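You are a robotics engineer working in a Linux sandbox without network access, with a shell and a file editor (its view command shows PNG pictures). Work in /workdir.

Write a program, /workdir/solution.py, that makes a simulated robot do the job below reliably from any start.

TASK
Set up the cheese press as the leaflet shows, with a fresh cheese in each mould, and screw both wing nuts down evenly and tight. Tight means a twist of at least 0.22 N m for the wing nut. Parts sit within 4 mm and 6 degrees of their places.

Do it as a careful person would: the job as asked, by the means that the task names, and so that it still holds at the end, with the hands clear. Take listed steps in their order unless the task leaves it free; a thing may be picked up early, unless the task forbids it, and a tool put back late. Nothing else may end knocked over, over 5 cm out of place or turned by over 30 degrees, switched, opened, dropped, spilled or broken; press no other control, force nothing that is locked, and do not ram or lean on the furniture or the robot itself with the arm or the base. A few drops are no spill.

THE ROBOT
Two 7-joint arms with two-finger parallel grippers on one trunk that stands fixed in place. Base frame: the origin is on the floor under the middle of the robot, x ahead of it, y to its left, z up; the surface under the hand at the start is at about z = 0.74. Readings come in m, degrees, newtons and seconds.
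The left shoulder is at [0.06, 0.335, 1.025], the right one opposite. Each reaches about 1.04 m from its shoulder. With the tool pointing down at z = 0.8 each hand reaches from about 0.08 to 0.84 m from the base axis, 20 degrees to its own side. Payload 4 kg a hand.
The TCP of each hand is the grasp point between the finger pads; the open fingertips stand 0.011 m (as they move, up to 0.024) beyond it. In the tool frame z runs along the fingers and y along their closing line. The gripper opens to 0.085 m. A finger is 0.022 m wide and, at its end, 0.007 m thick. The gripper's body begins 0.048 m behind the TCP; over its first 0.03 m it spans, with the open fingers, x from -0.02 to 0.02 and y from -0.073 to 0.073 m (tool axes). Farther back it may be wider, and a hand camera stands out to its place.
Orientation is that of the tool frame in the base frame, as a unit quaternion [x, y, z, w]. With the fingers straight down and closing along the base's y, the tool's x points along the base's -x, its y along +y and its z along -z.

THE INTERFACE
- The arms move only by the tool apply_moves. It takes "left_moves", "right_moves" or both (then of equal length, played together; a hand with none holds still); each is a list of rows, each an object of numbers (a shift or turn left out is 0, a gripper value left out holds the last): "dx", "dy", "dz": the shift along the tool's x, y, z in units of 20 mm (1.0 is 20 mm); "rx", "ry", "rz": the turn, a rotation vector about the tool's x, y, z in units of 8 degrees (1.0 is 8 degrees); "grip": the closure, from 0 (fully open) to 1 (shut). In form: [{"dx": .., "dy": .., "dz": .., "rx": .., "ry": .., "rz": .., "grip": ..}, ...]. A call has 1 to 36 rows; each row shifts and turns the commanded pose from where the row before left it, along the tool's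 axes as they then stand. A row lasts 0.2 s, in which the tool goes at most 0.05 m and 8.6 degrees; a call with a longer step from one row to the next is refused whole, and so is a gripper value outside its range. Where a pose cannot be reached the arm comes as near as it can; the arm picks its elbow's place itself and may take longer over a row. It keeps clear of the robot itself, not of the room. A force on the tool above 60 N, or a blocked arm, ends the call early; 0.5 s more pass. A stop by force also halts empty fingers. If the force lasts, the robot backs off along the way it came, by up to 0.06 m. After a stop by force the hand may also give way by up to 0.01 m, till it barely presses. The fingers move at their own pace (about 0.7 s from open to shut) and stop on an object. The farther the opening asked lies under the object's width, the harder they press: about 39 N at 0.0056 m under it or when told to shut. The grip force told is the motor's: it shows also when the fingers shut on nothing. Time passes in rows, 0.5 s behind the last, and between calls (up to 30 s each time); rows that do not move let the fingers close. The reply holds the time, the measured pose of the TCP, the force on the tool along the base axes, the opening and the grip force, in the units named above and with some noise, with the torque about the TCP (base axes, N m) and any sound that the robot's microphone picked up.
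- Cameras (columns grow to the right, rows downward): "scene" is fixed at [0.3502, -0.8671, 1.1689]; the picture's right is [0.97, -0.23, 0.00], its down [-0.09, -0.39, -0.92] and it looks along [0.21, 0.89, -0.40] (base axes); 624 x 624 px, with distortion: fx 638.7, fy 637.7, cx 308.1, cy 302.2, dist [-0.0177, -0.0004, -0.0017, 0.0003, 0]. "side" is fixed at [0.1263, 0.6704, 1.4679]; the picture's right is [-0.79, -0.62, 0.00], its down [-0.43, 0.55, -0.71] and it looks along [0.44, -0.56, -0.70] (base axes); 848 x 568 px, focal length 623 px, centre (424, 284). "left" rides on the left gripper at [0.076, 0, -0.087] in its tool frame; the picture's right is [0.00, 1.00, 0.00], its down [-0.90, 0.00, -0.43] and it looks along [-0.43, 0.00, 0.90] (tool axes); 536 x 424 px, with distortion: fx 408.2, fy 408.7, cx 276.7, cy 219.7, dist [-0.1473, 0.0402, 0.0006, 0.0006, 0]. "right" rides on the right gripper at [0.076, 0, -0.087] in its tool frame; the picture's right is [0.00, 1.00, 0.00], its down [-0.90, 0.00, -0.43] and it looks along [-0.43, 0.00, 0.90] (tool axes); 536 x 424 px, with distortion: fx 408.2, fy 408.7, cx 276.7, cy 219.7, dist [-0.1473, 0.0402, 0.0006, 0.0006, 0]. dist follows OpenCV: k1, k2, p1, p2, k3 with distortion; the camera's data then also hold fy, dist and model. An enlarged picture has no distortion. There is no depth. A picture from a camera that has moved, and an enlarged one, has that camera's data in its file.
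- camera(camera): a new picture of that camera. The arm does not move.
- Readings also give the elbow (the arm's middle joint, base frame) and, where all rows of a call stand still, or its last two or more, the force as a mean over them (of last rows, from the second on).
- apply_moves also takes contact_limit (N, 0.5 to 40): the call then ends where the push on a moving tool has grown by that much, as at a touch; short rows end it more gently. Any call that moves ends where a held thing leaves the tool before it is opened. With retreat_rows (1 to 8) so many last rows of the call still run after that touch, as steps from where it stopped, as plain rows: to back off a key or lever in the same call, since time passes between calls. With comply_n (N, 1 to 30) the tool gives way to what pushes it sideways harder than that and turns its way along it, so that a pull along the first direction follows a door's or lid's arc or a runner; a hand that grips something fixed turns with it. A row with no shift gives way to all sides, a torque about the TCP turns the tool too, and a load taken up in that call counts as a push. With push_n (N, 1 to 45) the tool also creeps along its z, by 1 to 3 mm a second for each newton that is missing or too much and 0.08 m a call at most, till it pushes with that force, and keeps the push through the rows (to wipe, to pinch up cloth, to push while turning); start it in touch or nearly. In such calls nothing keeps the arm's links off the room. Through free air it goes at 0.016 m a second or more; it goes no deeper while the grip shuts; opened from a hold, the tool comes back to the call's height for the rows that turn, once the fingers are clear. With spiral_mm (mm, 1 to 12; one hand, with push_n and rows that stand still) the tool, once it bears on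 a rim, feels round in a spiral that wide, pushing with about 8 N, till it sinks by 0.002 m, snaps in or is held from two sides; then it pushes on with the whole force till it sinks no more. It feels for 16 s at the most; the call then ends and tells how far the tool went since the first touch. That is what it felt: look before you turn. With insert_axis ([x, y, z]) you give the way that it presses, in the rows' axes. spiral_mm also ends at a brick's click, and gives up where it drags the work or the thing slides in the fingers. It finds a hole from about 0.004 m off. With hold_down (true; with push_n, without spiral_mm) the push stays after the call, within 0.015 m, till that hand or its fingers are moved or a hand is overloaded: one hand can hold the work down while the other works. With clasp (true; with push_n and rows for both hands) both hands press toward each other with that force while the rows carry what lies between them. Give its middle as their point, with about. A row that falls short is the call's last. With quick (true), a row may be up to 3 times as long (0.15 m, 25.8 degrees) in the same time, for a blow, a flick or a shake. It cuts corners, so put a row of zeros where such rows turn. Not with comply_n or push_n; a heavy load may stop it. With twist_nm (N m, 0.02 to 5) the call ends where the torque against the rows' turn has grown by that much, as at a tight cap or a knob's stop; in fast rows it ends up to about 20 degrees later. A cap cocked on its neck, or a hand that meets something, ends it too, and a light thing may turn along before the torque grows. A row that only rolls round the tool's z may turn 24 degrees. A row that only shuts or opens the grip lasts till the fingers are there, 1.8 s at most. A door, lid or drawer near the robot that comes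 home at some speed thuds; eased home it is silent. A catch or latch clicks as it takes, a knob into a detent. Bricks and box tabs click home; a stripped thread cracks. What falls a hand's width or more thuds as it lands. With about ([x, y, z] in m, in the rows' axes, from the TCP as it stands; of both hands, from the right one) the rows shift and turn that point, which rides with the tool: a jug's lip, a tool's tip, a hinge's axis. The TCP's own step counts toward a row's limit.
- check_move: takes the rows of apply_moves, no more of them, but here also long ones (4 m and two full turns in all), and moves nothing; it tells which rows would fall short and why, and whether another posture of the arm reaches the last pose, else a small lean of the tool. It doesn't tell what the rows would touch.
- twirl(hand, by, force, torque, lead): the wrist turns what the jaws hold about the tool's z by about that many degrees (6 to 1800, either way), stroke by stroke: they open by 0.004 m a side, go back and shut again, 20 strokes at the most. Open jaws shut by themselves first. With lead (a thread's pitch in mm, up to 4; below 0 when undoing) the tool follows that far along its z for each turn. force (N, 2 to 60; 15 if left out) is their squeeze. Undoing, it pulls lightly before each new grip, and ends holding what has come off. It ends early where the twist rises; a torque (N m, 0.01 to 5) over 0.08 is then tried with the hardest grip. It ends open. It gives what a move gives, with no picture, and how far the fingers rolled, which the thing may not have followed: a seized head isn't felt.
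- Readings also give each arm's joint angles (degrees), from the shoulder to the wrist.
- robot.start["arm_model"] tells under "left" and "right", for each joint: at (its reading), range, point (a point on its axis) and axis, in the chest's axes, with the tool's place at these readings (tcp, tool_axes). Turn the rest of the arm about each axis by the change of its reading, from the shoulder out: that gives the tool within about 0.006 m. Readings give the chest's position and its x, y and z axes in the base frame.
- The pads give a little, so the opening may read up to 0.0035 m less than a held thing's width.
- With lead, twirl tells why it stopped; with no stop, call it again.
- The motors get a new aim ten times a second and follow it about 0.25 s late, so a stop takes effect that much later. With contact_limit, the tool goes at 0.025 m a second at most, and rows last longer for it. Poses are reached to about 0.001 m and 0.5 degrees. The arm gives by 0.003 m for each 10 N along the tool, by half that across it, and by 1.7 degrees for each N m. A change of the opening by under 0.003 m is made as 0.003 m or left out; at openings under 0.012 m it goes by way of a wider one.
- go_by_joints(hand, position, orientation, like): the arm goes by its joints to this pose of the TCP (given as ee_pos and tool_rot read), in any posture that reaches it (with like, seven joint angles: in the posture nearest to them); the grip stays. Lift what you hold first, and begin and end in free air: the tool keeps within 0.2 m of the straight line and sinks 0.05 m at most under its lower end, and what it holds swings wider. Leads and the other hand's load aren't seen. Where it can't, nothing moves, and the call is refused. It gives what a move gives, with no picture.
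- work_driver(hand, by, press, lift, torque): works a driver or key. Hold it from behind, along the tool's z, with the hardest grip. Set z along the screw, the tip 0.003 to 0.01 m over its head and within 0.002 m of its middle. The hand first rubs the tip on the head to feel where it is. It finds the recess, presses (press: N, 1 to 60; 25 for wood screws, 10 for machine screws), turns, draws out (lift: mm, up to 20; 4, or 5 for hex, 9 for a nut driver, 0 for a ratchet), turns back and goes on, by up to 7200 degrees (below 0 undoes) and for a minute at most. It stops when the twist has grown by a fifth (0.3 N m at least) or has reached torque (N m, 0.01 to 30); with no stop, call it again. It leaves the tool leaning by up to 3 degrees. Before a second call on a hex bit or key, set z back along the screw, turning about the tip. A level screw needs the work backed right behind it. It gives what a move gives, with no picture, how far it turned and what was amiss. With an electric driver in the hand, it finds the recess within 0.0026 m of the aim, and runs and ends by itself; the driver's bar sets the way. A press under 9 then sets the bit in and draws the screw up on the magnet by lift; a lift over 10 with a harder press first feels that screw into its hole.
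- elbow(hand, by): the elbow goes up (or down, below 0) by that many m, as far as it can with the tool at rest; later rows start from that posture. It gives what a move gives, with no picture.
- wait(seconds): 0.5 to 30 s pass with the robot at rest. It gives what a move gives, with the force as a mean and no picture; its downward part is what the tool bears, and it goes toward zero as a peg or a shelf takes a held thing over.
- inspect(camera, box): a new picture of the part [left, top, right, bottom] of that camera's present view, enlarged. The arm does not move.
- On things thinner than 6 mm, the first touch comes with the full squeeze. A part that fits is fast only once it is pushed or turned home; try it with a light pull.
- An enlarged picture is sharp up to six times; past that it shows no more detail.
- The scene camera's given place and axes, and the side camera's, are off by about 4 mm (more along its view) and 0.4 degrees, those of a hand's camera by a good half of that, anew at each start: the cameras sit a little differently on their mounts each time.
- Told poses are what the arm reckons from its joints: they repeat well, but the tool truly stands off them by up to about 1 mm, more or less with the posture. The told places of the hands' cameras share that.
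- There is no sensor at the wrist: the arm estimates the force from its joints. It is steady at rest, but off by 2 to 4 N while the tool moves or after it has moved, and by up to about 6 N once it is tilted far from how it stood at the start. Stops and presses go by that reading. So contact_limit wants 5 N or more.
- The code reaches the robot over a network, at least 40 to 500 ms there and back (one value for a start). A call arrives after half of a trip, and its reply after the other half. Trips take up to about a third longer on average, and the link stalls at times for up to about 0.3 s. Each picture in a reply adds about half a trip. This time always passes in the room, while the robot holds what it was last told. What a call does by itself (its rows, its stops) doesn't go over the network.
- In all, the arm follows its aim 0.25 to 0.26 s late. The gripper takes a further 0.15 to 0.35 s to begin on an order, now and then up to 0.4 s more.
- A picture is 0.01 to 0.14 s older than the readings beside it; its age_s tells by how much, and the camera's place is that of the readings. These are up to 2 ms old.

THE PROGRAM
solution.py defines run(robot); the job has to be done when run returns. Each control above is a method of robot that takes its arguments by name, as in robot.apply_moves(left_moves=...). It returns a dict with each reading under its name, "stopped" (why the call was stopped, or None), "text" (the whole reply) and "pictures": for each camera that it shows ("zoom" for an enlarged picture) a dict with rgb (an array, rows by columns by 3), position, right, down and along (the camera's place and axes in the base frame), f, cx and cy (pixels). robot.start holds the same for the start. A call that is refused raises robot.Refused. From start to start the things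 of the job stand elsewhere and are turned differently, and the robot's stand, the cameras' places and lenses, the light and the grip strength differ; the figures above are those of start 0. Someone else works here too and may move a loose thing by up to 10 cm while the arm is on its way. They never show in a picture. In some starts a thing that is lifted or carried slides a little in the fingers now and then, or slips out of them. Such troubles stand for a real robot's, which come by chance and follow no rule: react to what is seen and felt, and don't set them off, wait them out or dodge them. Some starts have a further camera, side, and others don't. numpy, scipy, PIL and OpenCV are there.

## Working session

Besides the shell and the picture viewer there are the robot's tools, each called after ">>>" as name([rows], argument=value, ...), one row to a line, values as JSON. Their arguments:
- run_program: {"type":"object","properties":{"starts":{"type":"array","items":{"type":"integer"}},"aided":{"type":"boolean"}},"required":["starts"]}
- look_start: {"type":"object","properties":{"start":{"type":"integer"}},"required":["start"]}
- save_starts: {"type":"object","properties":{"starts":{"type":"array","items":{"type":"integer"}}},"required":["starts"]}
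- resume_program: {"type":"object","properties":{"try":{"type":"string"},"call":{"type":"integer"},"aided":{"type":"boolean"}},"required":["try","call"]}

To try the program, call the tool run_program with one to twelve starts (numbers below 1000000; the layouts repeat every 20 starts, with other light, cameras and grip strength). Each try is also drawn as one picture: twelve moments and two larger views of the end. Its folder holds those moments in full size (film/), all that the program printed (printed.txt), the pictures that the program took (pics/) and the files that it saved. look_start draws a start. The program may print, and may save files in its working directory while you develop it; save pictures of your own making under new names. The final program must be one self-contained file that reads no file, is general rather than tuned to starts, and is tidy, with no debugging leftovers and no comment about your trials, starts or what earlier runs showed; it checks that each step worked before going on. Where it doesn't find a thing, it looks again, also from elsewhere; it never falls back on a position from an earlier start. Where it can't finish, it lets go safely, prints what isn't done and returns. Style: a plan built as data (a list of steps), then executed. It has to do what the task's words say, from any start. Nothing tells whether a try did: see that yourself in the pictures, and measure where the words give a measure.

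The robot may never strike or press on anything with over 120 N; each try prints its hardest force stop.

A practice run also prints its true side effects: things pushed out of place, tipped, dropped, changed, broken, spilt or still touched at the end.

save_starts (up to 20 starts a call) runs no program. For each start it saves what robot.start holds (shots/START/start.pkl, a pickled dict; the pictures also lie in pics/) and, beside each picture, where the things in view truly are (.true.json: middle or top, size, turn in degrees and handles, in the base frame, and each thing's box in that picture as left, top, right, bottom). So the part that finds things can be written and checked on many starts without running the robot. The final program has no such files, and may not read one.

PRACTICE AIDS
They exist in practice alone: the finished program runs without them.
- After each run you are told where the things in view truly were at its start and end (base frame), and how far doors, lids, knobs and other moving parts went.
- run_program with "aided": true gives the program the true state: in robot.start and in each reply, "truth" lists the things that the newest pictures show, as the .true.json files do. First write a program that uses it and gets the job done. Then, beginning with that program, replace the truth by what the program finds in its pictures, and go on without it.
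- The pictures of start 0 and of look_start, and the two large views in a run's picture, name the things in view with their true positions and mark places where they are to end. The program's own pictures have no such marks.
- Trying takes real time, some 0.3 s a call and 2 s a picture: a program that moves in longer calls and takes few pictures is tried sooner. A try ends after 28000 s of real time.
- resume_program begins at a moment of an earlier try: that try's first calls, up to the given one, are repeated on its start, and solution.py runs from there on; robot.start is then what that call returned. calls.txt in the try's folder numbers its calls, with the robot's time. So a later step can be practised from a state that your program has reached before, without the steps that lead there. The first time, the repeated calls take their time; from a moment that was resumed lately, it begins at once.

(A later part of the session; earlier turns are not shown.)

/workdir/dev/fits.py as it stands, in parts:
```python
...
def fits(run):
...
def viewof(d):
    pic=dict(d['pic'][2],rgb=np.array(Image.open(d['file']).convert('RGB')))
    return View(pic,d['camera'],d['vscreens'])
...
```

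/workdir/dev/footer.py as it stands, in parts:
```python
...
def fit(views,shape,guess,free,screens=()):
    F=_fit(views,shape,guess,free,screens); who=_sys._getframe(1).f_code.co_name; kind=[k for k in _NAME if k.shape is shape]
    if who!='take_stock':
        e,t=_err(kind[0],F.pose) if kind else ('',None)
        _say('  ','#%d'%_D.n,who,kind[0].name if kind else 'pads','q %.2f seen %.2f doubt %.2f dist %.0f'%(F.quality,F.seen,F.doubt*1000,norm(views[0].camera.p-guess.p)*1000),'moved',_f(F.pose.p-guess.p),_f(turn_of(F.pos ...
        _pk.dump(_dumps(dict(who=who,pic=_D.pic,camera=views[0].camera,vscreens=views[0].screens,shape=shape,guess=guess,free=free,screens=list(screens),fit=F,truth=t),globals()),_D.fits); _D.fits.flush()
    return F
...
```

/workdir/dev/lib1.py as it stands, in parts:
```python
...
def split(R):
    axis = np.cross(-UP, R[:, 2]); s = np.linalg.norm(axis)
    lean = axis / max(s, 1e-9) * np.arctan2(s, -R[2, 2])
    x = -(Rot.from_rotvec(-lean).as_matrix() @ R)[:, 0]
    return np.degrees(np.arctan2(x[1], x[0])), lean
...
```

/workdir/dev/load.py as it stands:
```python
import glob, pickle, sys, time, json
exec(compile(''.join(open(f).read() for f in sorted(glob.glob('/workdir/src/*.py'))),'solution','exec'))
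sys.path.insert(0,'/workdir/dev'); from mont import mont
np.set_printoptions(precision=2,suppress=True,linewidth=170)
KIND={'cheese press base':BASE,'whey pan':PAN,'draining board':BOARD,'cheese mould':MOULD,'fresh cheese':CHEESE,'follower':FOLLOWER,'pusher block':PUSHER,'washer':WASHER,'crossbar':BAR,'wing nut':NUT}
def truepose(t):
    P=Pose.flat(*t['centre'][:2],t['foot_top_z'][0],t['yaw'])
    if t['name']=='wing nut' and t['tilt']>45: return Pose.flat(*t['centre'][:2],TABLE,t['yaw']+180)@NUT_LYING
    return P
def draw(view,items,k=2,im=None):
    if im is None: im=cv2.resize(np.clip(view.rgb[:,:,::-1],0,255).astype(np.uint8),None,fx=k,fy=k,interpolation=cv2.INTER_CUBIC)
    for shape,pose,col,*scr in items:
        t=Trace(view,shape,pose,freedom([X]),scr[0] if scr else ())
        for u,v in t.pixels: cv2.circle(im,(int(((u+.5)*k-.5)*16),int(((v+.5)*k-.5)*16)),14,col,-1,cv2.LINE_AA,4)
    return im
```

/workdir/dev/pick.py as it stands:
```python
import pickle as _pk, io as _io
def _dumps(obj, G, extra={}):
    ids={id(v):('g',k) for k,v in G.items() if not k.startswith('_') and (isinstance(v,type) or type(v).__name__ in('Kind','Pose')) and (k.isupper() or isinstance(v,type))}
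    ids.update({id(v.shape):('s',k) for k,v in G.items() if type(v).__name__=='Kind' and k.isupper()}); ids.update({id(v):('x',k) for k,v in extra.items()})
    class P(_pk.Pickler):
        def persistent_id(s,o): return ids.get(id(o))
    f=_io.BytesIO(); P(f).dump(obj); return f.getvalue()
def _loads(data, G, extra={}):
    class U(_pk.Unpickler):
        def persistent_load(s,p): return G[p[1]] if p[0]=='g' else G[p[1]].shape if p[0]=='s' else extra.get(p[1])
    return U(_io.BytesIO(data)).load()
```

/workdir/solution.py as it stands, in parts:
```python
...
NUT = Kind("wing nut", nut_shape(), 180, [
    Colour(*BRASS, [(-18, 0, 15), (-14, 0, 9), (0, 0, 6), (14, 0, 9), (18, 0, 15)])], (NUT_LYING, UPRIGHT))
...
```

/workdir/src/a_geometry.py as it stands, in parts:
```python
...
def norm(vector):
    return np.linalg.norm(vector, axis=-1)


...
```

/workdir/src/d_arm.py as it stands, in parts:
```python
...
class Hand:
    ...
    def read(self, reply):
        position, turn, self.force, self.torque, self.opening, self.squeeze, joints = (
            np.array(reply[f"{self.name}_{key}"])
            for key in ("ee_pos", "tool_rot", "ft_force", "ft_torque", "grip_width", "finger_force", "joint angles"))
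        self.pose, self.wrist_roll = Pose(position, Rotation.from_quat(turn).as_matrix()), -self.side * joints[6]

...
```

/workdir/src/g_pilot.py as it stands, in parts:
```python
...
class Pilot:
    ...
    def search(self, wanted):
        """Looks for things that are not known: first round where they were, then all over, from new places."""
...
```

View /tmp/a.png

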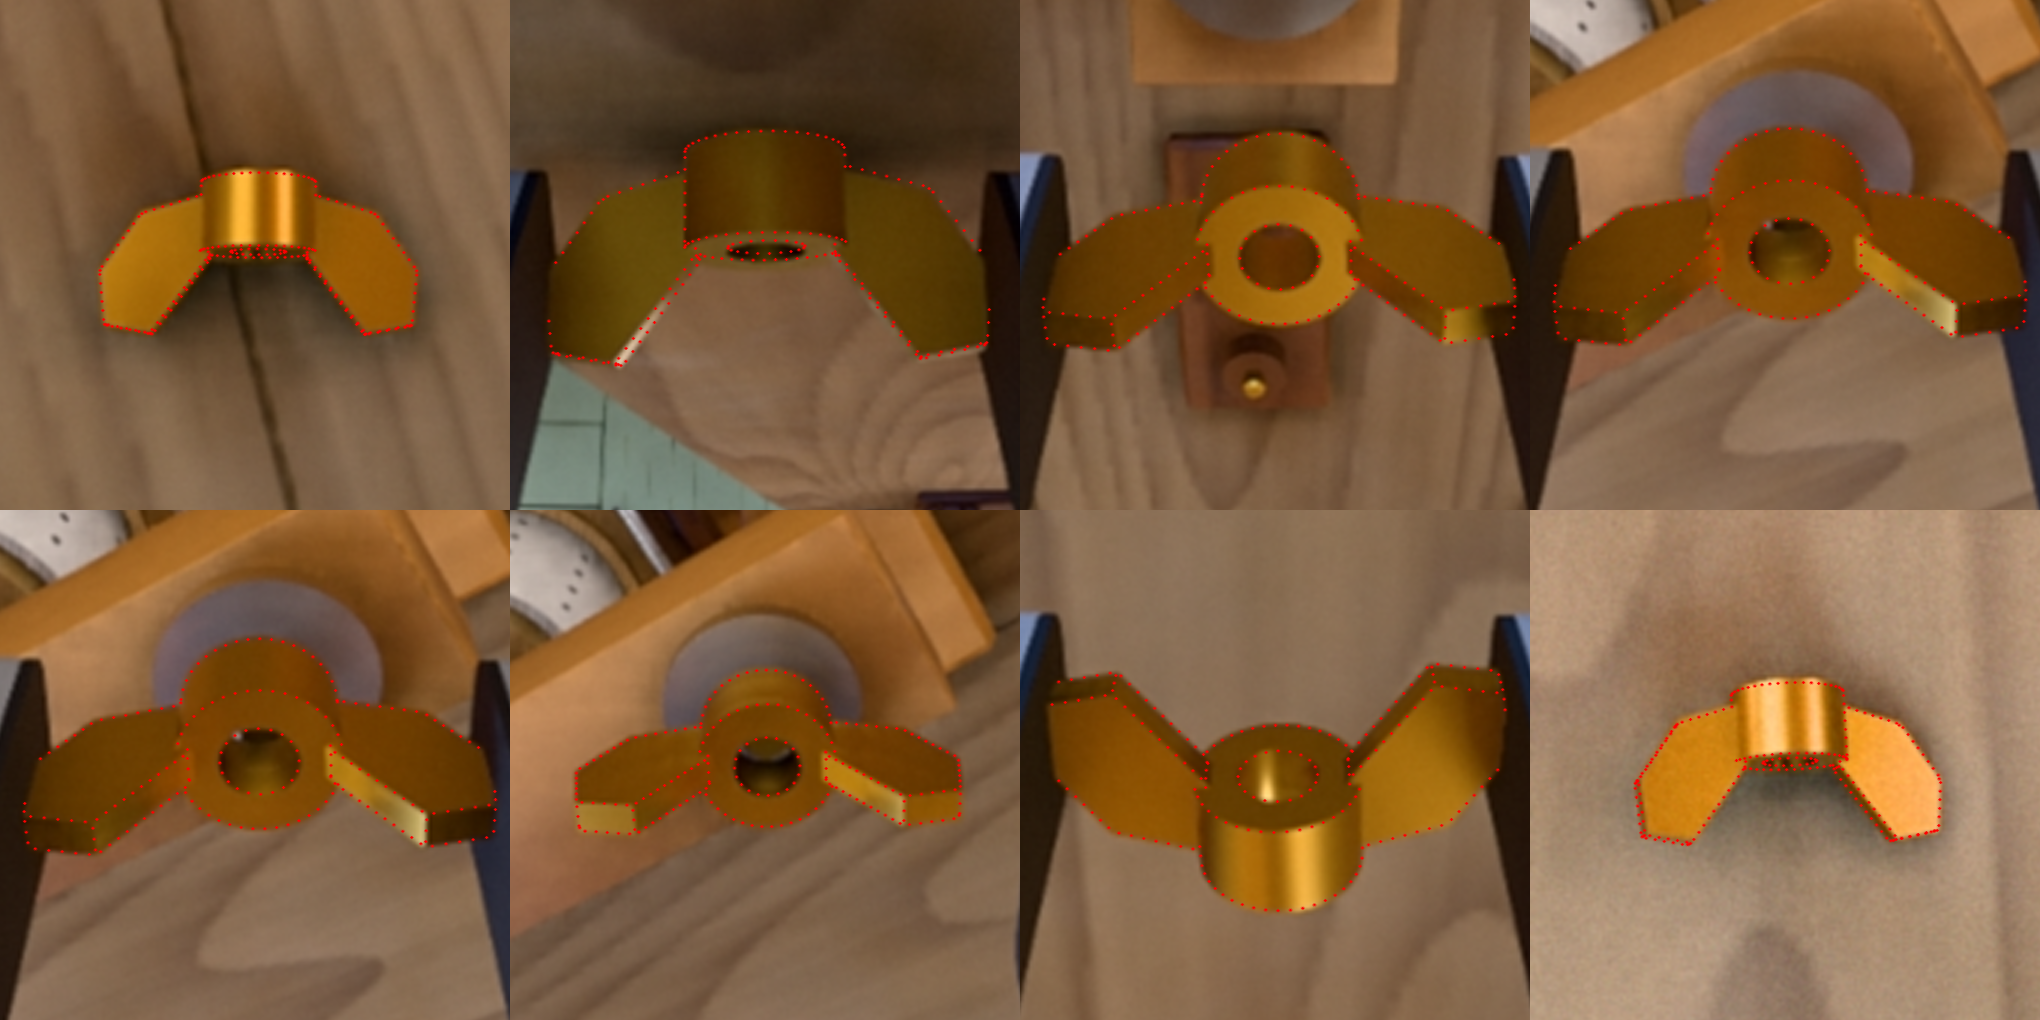

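```bash
cd /workdir && cat > dev/n3.py <<'E'
exec(open('/workdir/dev/fits.py').read())
run=sys.argv[1]
for d in fits(run):
    if d['kind'] is NUT and (d['n']<44 or d['n'] in(69,70) or d['fit'].quality<.45) and d['n'] not in(6,7,8):
        f=fit([viewof(d)],NUT.shape,d['guess'],d['free'],d['screens']); t=d['truth']
        def e(p): return ' '.join('%5.1f'%v for v in (p(NUT.shape.bounds.mean(0))-t['centre'])*1000)+' t%3.0f'%p.tilt
        print('%2d %-10s old %.2f %s | new %.2f %s /%d'%(d['n'],d['who'],d['fit'].quality,e(d['fit'].pose),f.quality,e(f.pose),t['tilt']))
E
python dev/n3.py 027_start0; sed -n '/DONE 17/,$p' runs/027_start0/log.txt | grep -v "feel off" | cut -c1-150 | head -48
```

```text
 0 locate     old 0.61  -0.8   0.9  -0.0 t 90 | new 0.66  -0.9   0.7  -0.0 t 90 /90
 1 check_hold old 0.60   0.5   0.5  -0.5 t  0 | new 0.67   0.5   0.6  -0.7 t  1 /2
 1 check_hold old 0.61   0.4  -0.4  -0.8 t  1 | new 0.67   0.4   0.3  -0.8 t  1 /2
 2 check_hold old 0.59   0.6  -0.5  -0.6 t  0 | new 0.65   0.6  -0.5  -0.7 t  0 /1
 2 check_hold old 0.60   0.7   0.3  -0.7 t  3 | new 0.65   0.6  -0.7  -0.9 t  1 /1
 3 locate     old 0.54   0.8  -0.2   0.5 t  0 | new 0.76   0.7  -0.5   0.5 t  0 /0
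 4 check_hold old 0.49   0.4   0.2  -0.4 t  0 | new 0.77   0.5  -0.3  -0.3 t  1 /0
 4 check_hold old 0.49   0.5  -0.3  -1.1 t  1 | new 0.78   0.5  -0.4  -0.5 t  1 /0
 5 check_hold old 0.46  -0.9  -0.6  -0.3 t  1 | new 0.77  -0.8  -0.7  -0.4 t  1 /0
 5 check_hold old 0.47  -1.2  -0.4  -0.7 t  3 | new 0.77  -1.0  -0.6  -0.6 t  1 /0
 9 check_hold old 0.47  -1.1   0.0  -0.8 t  1 | new 0.76  -1.0  -0.1  -0.9 t  1 /0
 9 check_hold old 0.47  -1.3   0.1  -1.2 t  2 | new 0.76  -1.0  -0.0  -1.0 t  1 /0
10 confirm    old 0.52  -1.2  -0.3  -1.4 t  0 | new 0.78  -1.3  -0.2  -1.6 t  0 /0
10 locate     old 0.49  -1.0  -0.4   0.1 t  0 | new 0.72  -0.6  -0.6   0.1 t  0 /0
11 locate     old 0.52   0.5  -0.6  -0.0 t 90 | new 0.68   0.3  -0.6  -0.0 t 90 /90
12 check_hold old 0.43   0.5  -0.2  -0.6 t 89 | new 0.60   0.1  -0.2  -0.5 t 90 /90
12 check_hold old 0.46   0.5  -1.8  -2.5 t100 | new 0.62   0.1  -0.5  -0.8 t 91 /90
13 check_hold old 0.48  -0.5   0.7  -0.7 t 90 | new 0.63  -0.5   0.8  -0.2 t 91 /91
13 check_hold old 0.51  -0.5  -1.4  -2.7 t 94 | new 0.66  -0.5   1.5   0.6 t 92 /91
14 locate     old 0.59   0.2   0.2  -0.1 t 90 | new 0.65   0.1  -0.2  -0.1 t 90 /90
17 locate     old 0.56   0.5   1.0   1.0 t 90 | new 0.51   0.5   0.6   1.0 t 90 /120
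18 check_hold old 0.45  -0.7  -0.1   0.4 t  1 | new 0.48  -0.7  -0.4   0.2 t  0 /30
18 check_hold old 0.58  -0.4   0.8   0.0 t  9 | new 0.52  -0.9   2.2  -0.8 t  3 /30
19 check_hold old 0.58  -0.0   1.8   0.5 t  0 | new 0.53  -0.1   1.7   0.3 t  0 /21
19 check_hold old 0.63  -0.4   3.8   0.3 t  0 | new 0.59  -0.4   3.5   0.5 t  7 /21
20 locate     old 0.36  -0.8   4.3   0.5 t  0 | new 0.36  -0.6   3.8   0.5 t  0 /0
21 check_hold old 0.28  -4.0  -3.4  -0.7 t  1 | new 0.31  -2.2  -1.8  -1.3 t  1 /2
21 check_hold old 0.46  -0.8  -0.4  -2.6 t  4 | new 0.73  -1.2  -0.7  -1.6 t  1 /2
22 check_hold old 0.52   0.0   0.9  -1.7 t  0 | new 0.77   0.1   1.1  -0.8 t  2 /4
22 check_hold old 0.52  -0.1   1.2  -2.4 t  1 | new 0.80   0.2   0.8  -0.2 t  3 /4
23 confirm    old 0.18 -90.8  41.7 158.5 t  0 | new 0.15 -90.9  42.4 158.0 t  0 /120
26 locate     old 0.48   0.5   1.8   1.0 t 90 | new 0.44  -0.9   5.7   0.7 t 91 /120
27 check_hold old 0.36  -0.2  -0.2   1.7 t 90 | new 0.36   0.1  -0.5   1.2 t 90 /119
27 check_hold old 0.38   0.6  -0.6   2.8 t 90 | new 0.37  -0.4  -0.2   1.7 t 90 /119
28 check_hold old 0.39   1.4  -1.5   0.7 t 90 | new 0.39   1.0  -1.6   0.5 t 90 /119
28 check_hold old 0.39   0.8  -1.0   0.6 t 90 | new 0.41  -0.2  -0.7  -0.6 t 90 /119
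29 locate     old 0.56   0.3  -0.7   0.9 t 90 | new 0.47   0.3  -1.0   0.9 t 90 /120
32 locate     old 0.54   0.2  -0.1   1.0 t 90 | new 0.49   0.3  -0.2   1.0 t 90 /120
33 check_hold old 0.46  -0.1   1.5   1.1 t  0 | new 0.49  -0.2   1.3   0.7 t  0 /30
33 check_hold old 0.60   0.1   2.4   0.6 t  9 | new 0.54  -0.3   3.5  -0.1 t  3 /30
34 check_hold old 0.60  -0.1   2.1   0.8 t  0 | new 0.55  -0.2   2.0   0.5 t  0 /21
34 check_hold old 0.61  -0.4   3.5   0.7 t  0 | new 0.57  -0.4   2.9   0.8 t  8 /21
35 locate     old 0.55  -0.3   0.9   0.5 t  0 | new 0.80  -0.4   0.9   0.5 t  0 /0
36 check_hold old 0.45  -1.0   0.3  -0.9 t  0 | new 0.76  -0.7   0.6  -1.3 t  0 /1
36 check_hold old 0.44  -1.9  -0.6  -3.6 t  2 | new 0.77  -0.9   0.3  -1.8 t  0 /1
37 check_hold old 0.47  -1.0   1.7  -0.7 t  0 | new 0.82  -0.9   1.3  -0.7 t  1 /0
37 check_hold old 0.48  -0.9   1.7  -2.7 t  5 | new 0.83  -0.9   1.3  -0.8 t  1 /0
38 check_hold old 0.47   0.1   0.5  -1.2 t  0 | new 0.82  -0.0   0.6  -0.7 t  1 /0
38 check_hold old 0.49  -0.2   1.1  -2.6 t  4 | new 0.82   0.0   0.5  -0.6 t  1 /0
39 confirm    old 0.39  -0.4   1.0  -3.0 t  0 | new 0.48  -0.5   1.6  -2.9 t  0 /8
40 locate     old 0.41  -0.5   1.1  -3.0 t  0 | new 0.48  -0.5   1.4  -3.0 t  0 /8
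41 check_hold old 0.43  -1.7  -1.0  -4.4 t  0 | new 0.49  -2.1  -1.2  -4.6 t  1 /7
41 check_hold old 0.43  -1.3  -0.5  -3.5 t  1 | new 0.54  -1.6  -0.8  -3.4 t  4 /7
42 check_hold old 0.49  -0.7   2.4  -4.9 t  0 | new 0.70  -0.6   2.3  -4.1 t  0 /0
42 check_hold old 0.52  -0.4   1.4  -4.0 t  4 | new 0.81  -0.1   0.5  -1.4 t  1 /0
43 confirm    old 0.53  -0.2   1.7  -1.9 t  0 | new 0.78   0.1   1.3  -2.0 t  0 /0
43 locate     old 0.51  -0.0   1.2  -0.9 t  0 | new 0.76   0.3   0.7  -0.9 t  0 /0
55 locate     old 0.44   0.6   1.4  -0.9 t  0 | new 0.67   0.0   0.9  -0.9 t  0 /0
69 locate     old 0.35   1.5   4.4  -0.6 t  0 | new 0.34  -0.2   4.9  -0.6 t  0 /0
70 locate     old 0.53   0.4  -1.3   0.1 t  0 | new 0.75   0.5  -1.2   0.1 t  0 /0
78 locate     old 0.45  -0.2  -0.1  -0.4 t  0 | new 0.64   0.1   0.1  -0.4 t  0 /0
79 locate     old 0.45   0.2  -0.3  -0.4 t  0 | new 0.64   0.6  -0.2  -0.4 t  0 /0
80 locate     old 0.44   0.2   0.0   0.5 t  0 | new 0.68   0.7  -0.1   0.5 t  0 /0
617 1391s DONE 17 run the left wing nut down cpu 34
620 1401s    #66 locate wing nut q 0.51 seen 0.67 doubt 0.16 dist 163 moved (5.7 1.4 0.0) (0.0 0.0 1.1) err(0.4 -0.5 -0.5) dyaw -1.6 tilt 0.0/0
625 1417s  stroke y -87 (90.0 2.5 0.3) z 887.89 twist 0.00 err(0.4 -0.5 0.2) dyaw -3.4 tilt 0.0/0
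628 1426s    #67 locate wing nut q 0.51 seen 0.62 doubt 0.19 dist 164 moved (-4.8 -0.8 0.0) (0.0 0.0 6.0) err(-0.6 1.3 -0.5) dyaw 3.2 tilt 0.0/0
633 1442s  stroke y 145 (90.0 2.5 0.3) z 887.89 twist 0.00 err(-0.6 1.3 -0.8) dyaw -0.7 tilt 0.0/0
636 1454s    #68 locate wing nut q 0.54 seen 0.61 doubt 0.17 dist 163 moved (4.6 2.2 0.0) (0.0 0.0 4.7) err(0.2 0.9 0.2) dyaw 1.2 tilt 0.0/0
641 1469s  stroke y -85 (90.0 2.5 0.3) z 887.58 twist 0.00 err(0.2 0.9 -0.1) dyaw -3.5 tilt 0.0/0
644 1479s    #69 locate wing nut q 0.35 seen 0.67 doubt 0.23 dist 164 moved (-2.5 0.9 0.0) (0.0 0.0 -11.5) err(1.5 4.4 -0.8) dyaw -12.2 tilt 0.0/0
649 1496s  stroke y 148 (89.9 2.5 0.3) z 887.58 twist 0.00 err(1.5 4.4 -1.1) dyaw 5.9 tilt 0.0/0
652 1506s    #70 locate wing nut q 0.53 seen 0.61 doubt 0.17 dist 163 moved (2.7 -2.1 0.0) (0.0 0.0 5.1) err(0.4 -1.3 -0.1) dyaw 1.6 tilt 0.0/0
655 1518s    stop stopped in row 28 (right hand): the torque grew by the amount asked F [1.3, 2.7, -1.1] Tz 0.13
656 1520s  stroke y -86 (90.0 2.5 0.3) z 887.37 twist 0.23 err(0.4 -1.3 -0.3) dyaw -2.8 tilt 0.0/0
659 1530s    #71 locate wing nut q 0.45 seen 0.64 doubt 0.19 dist 162 moved (-4.5 -1.1 0.0) (0.0 0.0 -7.8) err(-0.3 1.2 -1.1) dyaw -1.9 tilt 0.0/0
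664 1546s  stroke y 145 (89.7 2.5 0.3) z 887.27 twist 0.00 err(-0.3 1.2 -0.4) dyaw -3.3 tilt 0.0/0
667 1557s    #72 locate wing nut q 0.51 seen 0.66 doubt 0.16 dist 163 moved (3.8 0.8 0.0) (0.0 0.0 5.1) err(-0.3 -1.6 -0.3) dyaw 2.3 tilt 0.0/0
670 1570s    stop stopped in row 29 (right hand): the torque grew by the amount asked F [-2.0, 2.7, 0.0] Tz 0.12
671 1571s    stop stopped in row 3 (right hand): the held thing left the tool F [-1.1, 0.0, -2.6] Tz 0.05
671 1571s TROUBLE Trouble the right arm stopped: stopped in row 3 (right hand): the held thing left the tool; the commanded pose is now the measured o
674 1580s    #73 locate wing nut q 0.48 seen 0.64 doubt 0.18 dist 163 moved (0.5 1.1 0.0) (0.0 0.0 -2.5) err(0.2 0.4 -0.5) dyaw -1.4 tilt 0.0/0
677 1586s    stop stopped in row 7 (right hand): the torque grew by the amount asked F [-1.6, 0.1, 0.7] Tz 0.12
678 1587s    stop stopped in row 3 (right hand): the held thing left the tool F [0.1, 1.9, -1.6] Tz -0.15
678 1587s TROUBLE Trouble the right arm stopped: stopped in row 3 (right hand): the held thing left the tool; the commanded pose is now the measured o
681 1591s    #74 locate wing nut q 0.51 seen 0.64 doubt 0.17 dist 163 moved (0.4 0.1 0.0) (0.0 0.0 -1.4) err(0.7 0.5 -0.6) dyaw -1.2 tilt 0.0/0
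684 1597s    stop stopped in row 6 (right hand): the torque grew by the amount asked F [0.5, 1.5, -0.8] Tz 0.14
685 1598s    stop stopped in row 3 (right hand): the held thing left the tool F [-0.5, -0.9, -0.5] Tz -0.08
685 1598s TROUBLE Trouble the right arm stopped: stopped in row 3 (right hand): the held thing left the tool; the commanded pose is now the measured o
688 1602s    #75 locate wing nut q 0.49 seen 0.64 doubt 0.16 dist 163 moved (-0.2 -0.3 0.0) (0.0 0.0 -1.2) err(0.5 0.2 -0.6) dyaw -1.5 tilt 0.0/0
691 1608s    stop stopped in row 6 (right hand): the torque grew by the amount asked F [0.5, 1.0, -0.7] Tz 0.28
692 1609s    stop stopped in row 4 (right hand): the held thing left the tool F [0.0, 0.3, -1.3] Tz -0.05
692 1609s TROUBLE Trouble the right arm stopped: stopped in row 4 (right hand): the held thing left the tool; the commanded pose is now the measured o
695 1612s    #76 locate wing nut q 0.49 seen 0.64 doubt 0.17 dist 162 moved (0.2 -0.1 0.0) (0.0 0.0 0.4) err(0.7 0.1 -0.6) dyaw -1.0 tilt 0.0/0
698 1618s    stop stopped in row 6 (right hand): the torque grew by the amount asked F [0.1, 1.8, -0.1] Tz 0.2
699 1619s    stop stopped in row 4 (right hand): the held thing left the tool F [0.4, 1.4, -1.5] Tz 0.05
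699 1619s TROUBLE Trouble the right arm stopped: stopped in row 4 (right hand): the held thing left the tool; the commanded pose is now the measured o
702 1623s    #77 locate wing nut q 0.48 seen 0.64 doubt 0.17 dist 162 moved (0.0 -0.2 0.0) (0.0 0.0 -0.4) err(0.7 -0.1 -0.6) dyaw -1.5 tilt 0.0/0
705 1629s    stop stopped in row 6 (right hand): the torque grew by the amount asked F [-0.3, 0.7, 1.6] Tz 0.31
706 1630s    stop stopped in row 3 (right hand): the held thing left the tool F [-0.2, 0.5, 0.0] Tz -0.12
706 1630s TROUBLE Trouble the right arm stopped: stopped in row 3 (right hand): the held thing left the tool; the commanded pose is now the measured o
709 1634s    #78 locate wing nut q 0.45 seen 0.64 doubt 0.18 dist 162 moved (-0.9 0.0 0.0) (0.0 0.0 -5.7) err(-0.2 -0.1 -0.6) dyaw 0.0 tilt 0.0/0
712 1640s    stop stopped in row 7 (right hand): the torque grew by the amount asked F [-0.5, 2.2, -1.8] Tz 0.31
713 1641s    stop stopped in row 4 (right hand): the held thing left the tool F [-1.2, -0.1, -1.6] Tz 0.03
713 1641s TROUBLE Trouble the right arm stopped: stopped in row 4 (right hand): the held thing left the tool; the commanded pose is now the measured o
716 1645s    #79 locate wing nut q 0.45 seen 0.64 doubt 0.18 dist 162 moved (0.4 -0.2 0.0) (0.0 0.0 2.6) err(0.2 -0.3 -0.6) dyaw 1.2 tilt 0.0/0
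719 1651s    stop stopped in row 7 (right hand): the torque grew by the amount asked F [-0.6, -1.2, 1.0] Tz 0.41
720 1652s    stop stopped in row 4 (right hand): the held thing left the tool F [-1.6, 0.8, -1.8] Tz -0.04
720 1652s TROUBLE Trouble the right arm stopped: stopped in row 4 (right hand): the held thing left the tool; the commanded pose is now the measured o
723 1656s    #80 locate wing nut q 0.44 seen 0.64 doubt 0.18 dist 162 moved (-0.0 0.4 0.0) (0.0 0.0 -5.1) err(0.2 0.0 0.3) dyaw 0.4 tilt 0.0/0
726 1662s    stop stopped in row 6 (right hand): the torque grew by the amount asked F [1.0, -0.6, -0.5] Tz 0.41
```

```bash
cd /workdir && cat > dev/qs.py <<'E'
import re,sys,collections,numpy as np
S=collections.defaultdict(list)
for f in sys.argv[1:]:
    for l in open(f):
        m=re.search(r'#\d+ (\w+) ([a-z ]+) q ([\d.]+) seen ([\d.]+) doubt (\S+) dist (\d+) moved \(.*?\) \(.*?\) err\((.*?)\)',l)
        if m: S[m[2],m[1]].append((float(m[3]),*map(float,m[7].split())))
for k in sorted(S):
    a=np.array(S[k]); ok=np.linalg.norm(a[:,1:3],axis=1)<3
    print('%-15s %-10s n%3d'%(*k,len(a)),'q',np.percentile(a[ok,0],[0,10,50,100]).round(2) if ok.any() else '', 'xy rms %.1f z %.1f+-%.1f'%(np.sqrt((a[ok,1:3]**2).sum(1).mean()),a[ok,3].mean(),a[ok,3].std()) if ok.any() else '','bad',np.sort(a[~ok,0])[::-1][:8])
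E
python dev/qs.py runs/023_start*/log.txt runs/024*/log.txt runs/025*/log.txt; cat dev/x2.py | head -40
```

```text
base            locate     n 20 q [0.43 0.46 0.55 0.68] xy rms 1.2 z 0.5+-0.0 bad []
cheese          check_hold n 96 q [0.59 0.62 0.68 0.75] xy rms 1.4 z -0.2+-0.4 bad [0.28 0.26 0.25 0.25 0.25 0.23 0.23 0.23]
cheese          confirm    n  6 q [0.64 0.64 0.66 0.68] xy rms 1.1 z 0.5+-0.2 bad []
cheese          locate     n 14 q [0.5  0.52 0.57 0.67] xy rms 1.0 z 1.0+-0.0 bad []
crossbar        check_hold n 44 q [0.39 0.61 0.7  0.84] xy rms 2.0 z -2.4+-2.8 bad []
crossbar        confirm    n  3 q [0.66 0.67 0.73 0.77] xy rms 1.7 z -1.6+-0.4 bad []
crossbar        locate     n 19 q [0.51 0.54 0.62 0.84] xy rms 1.5 z 0.0+-0.0 bad []
draining board  check_hold n 32 q [0.42 0.56 0.6  0.73] xy rms 1.0 z -1.4+-0.5 bad []
draining board  confirm    n  4 q [0.59 0.59 0.6  0.61] xy rms 1.2 z -1.9+-1.3 bad []
draining board  locate     n 24 q [0.47 0.5  0.57 0.66] xy rms 1.4 z -0.5+-0.0 bad []
follower        check_hold n 36 q [0.51 0.56 0.66 0.74] xy rms 1.2 z -2.0+-0.5 bad []
follower        confirm    n  6 q [0.62 0.62 0.66 0.71] xy rms 0.9 z -0.5+-1.1 bad []
follower        locate     n 24 q [0.58 0.63 0.7  0.81] xy rms 1.4 z -0.5+-0.0 bad []
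mould           check_hold n 48 q [0.63 0.69 0.77 0.84] xy rms 1.0 z -0.6+-0.5 bad []
mould           confirm    n  8 q [0.67 0.67 0.7  0.81] xy rms 1.1 z -0.8+-0.3 bad []
mould           locate     n 41 q [0.49 0.57 0.64 0.78] xy rms 0.9 z 0.0+-0.0 bad [0.17]
pusher block    check_hold n 48 q [0.66 0.69 0.75 0.82] xy rms 1.5 z -0.9+-0.4 bad [0.76 0.74]
pusher block    confirm    n  6 q [0.74 0.74 0.76 0.78] xy rms 1.8 z -1.6+-0.2 bad []
pusher block    locate     n 13 q [0.58 0.61 0.64 0.75] xy rms 1.7 z 0.0+-0.0 bad []
rod             locate     n 21 q [0.57 0.59 0.69 0.76] xy rms 1.6 z 0.0+-0.0 bad []
washer          check_hold n 54 q [0.68 0.72 0.8  0.89] xy rms 1.2 z -0.4+-0.5 bad [0.81 0.81]
washer          confirm    n  3 q [0.78 0.79 0.82 0.86] xy rms 1.7 z -0.1+-0.2 bad []
washer          locate     n 10 q [0.76 0.77 0.8  0.85] xy rms 1.5 z 0.0+-0.0 bad []
whey pan        check_hold n 36 q [0.53 0.62 0.64 0.73] xy rms 1.8 z -1.3+-0.6 bad [0.59]
whey pan        confirm    n  4 q [0.64 0.65 0.66 0.73] xy rms 1.4 z -1.2+-0.3 bad []
whey pan        locate     n 17 q [0.46 0.5  0.62 0.7 ] xy rms 1.2 z 0.0+-0.0 bad []
wing nut        check_hold n 12 q [0.45 0.46 0.54 0.64] xy rms 1.0 z -1.2+-0.5 bad []
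wing nut        confirm    n  1 q [0.51 0.51 0.51 0.51] xy rms 1.2 z -1.9+-0.0 bad []
wing nut        locate     n  5 q [0.47 0.5  0.54 0.65] xy rms 0.9 z 0.0+-0.1 bad []

def _lower(self,hand,goal):
    kind,rest=hand.load.thing.kind,resting_pose(goal,hand.load.pose)
    if not goal.swing: return _lower0(self,hand,goal)
    self.pilot.come_over(hand,rest)
    for off in (3,2.5,2,1.5,1,.5,0):
        d=off*MM*X
        try:
            _lower0(self,hand,goal._replace(pose=goal.pose.shifted(d))); _say('ENGAGED at',off,_f(hand.pose.p-rest.p)); return
        except Slipped: raise
        except Trouble as t:
            _say('not at',off,t,_f(hand.pose.p-rest.p),[t['centre'] for t in _D.truth if t['name']=='wing nut']); hand.rise(.008,.004); hand.move(rest.shifted(.012*Z+d))
    raise _Stop
_lower0=Job.lower; Job.lower=_lower
```

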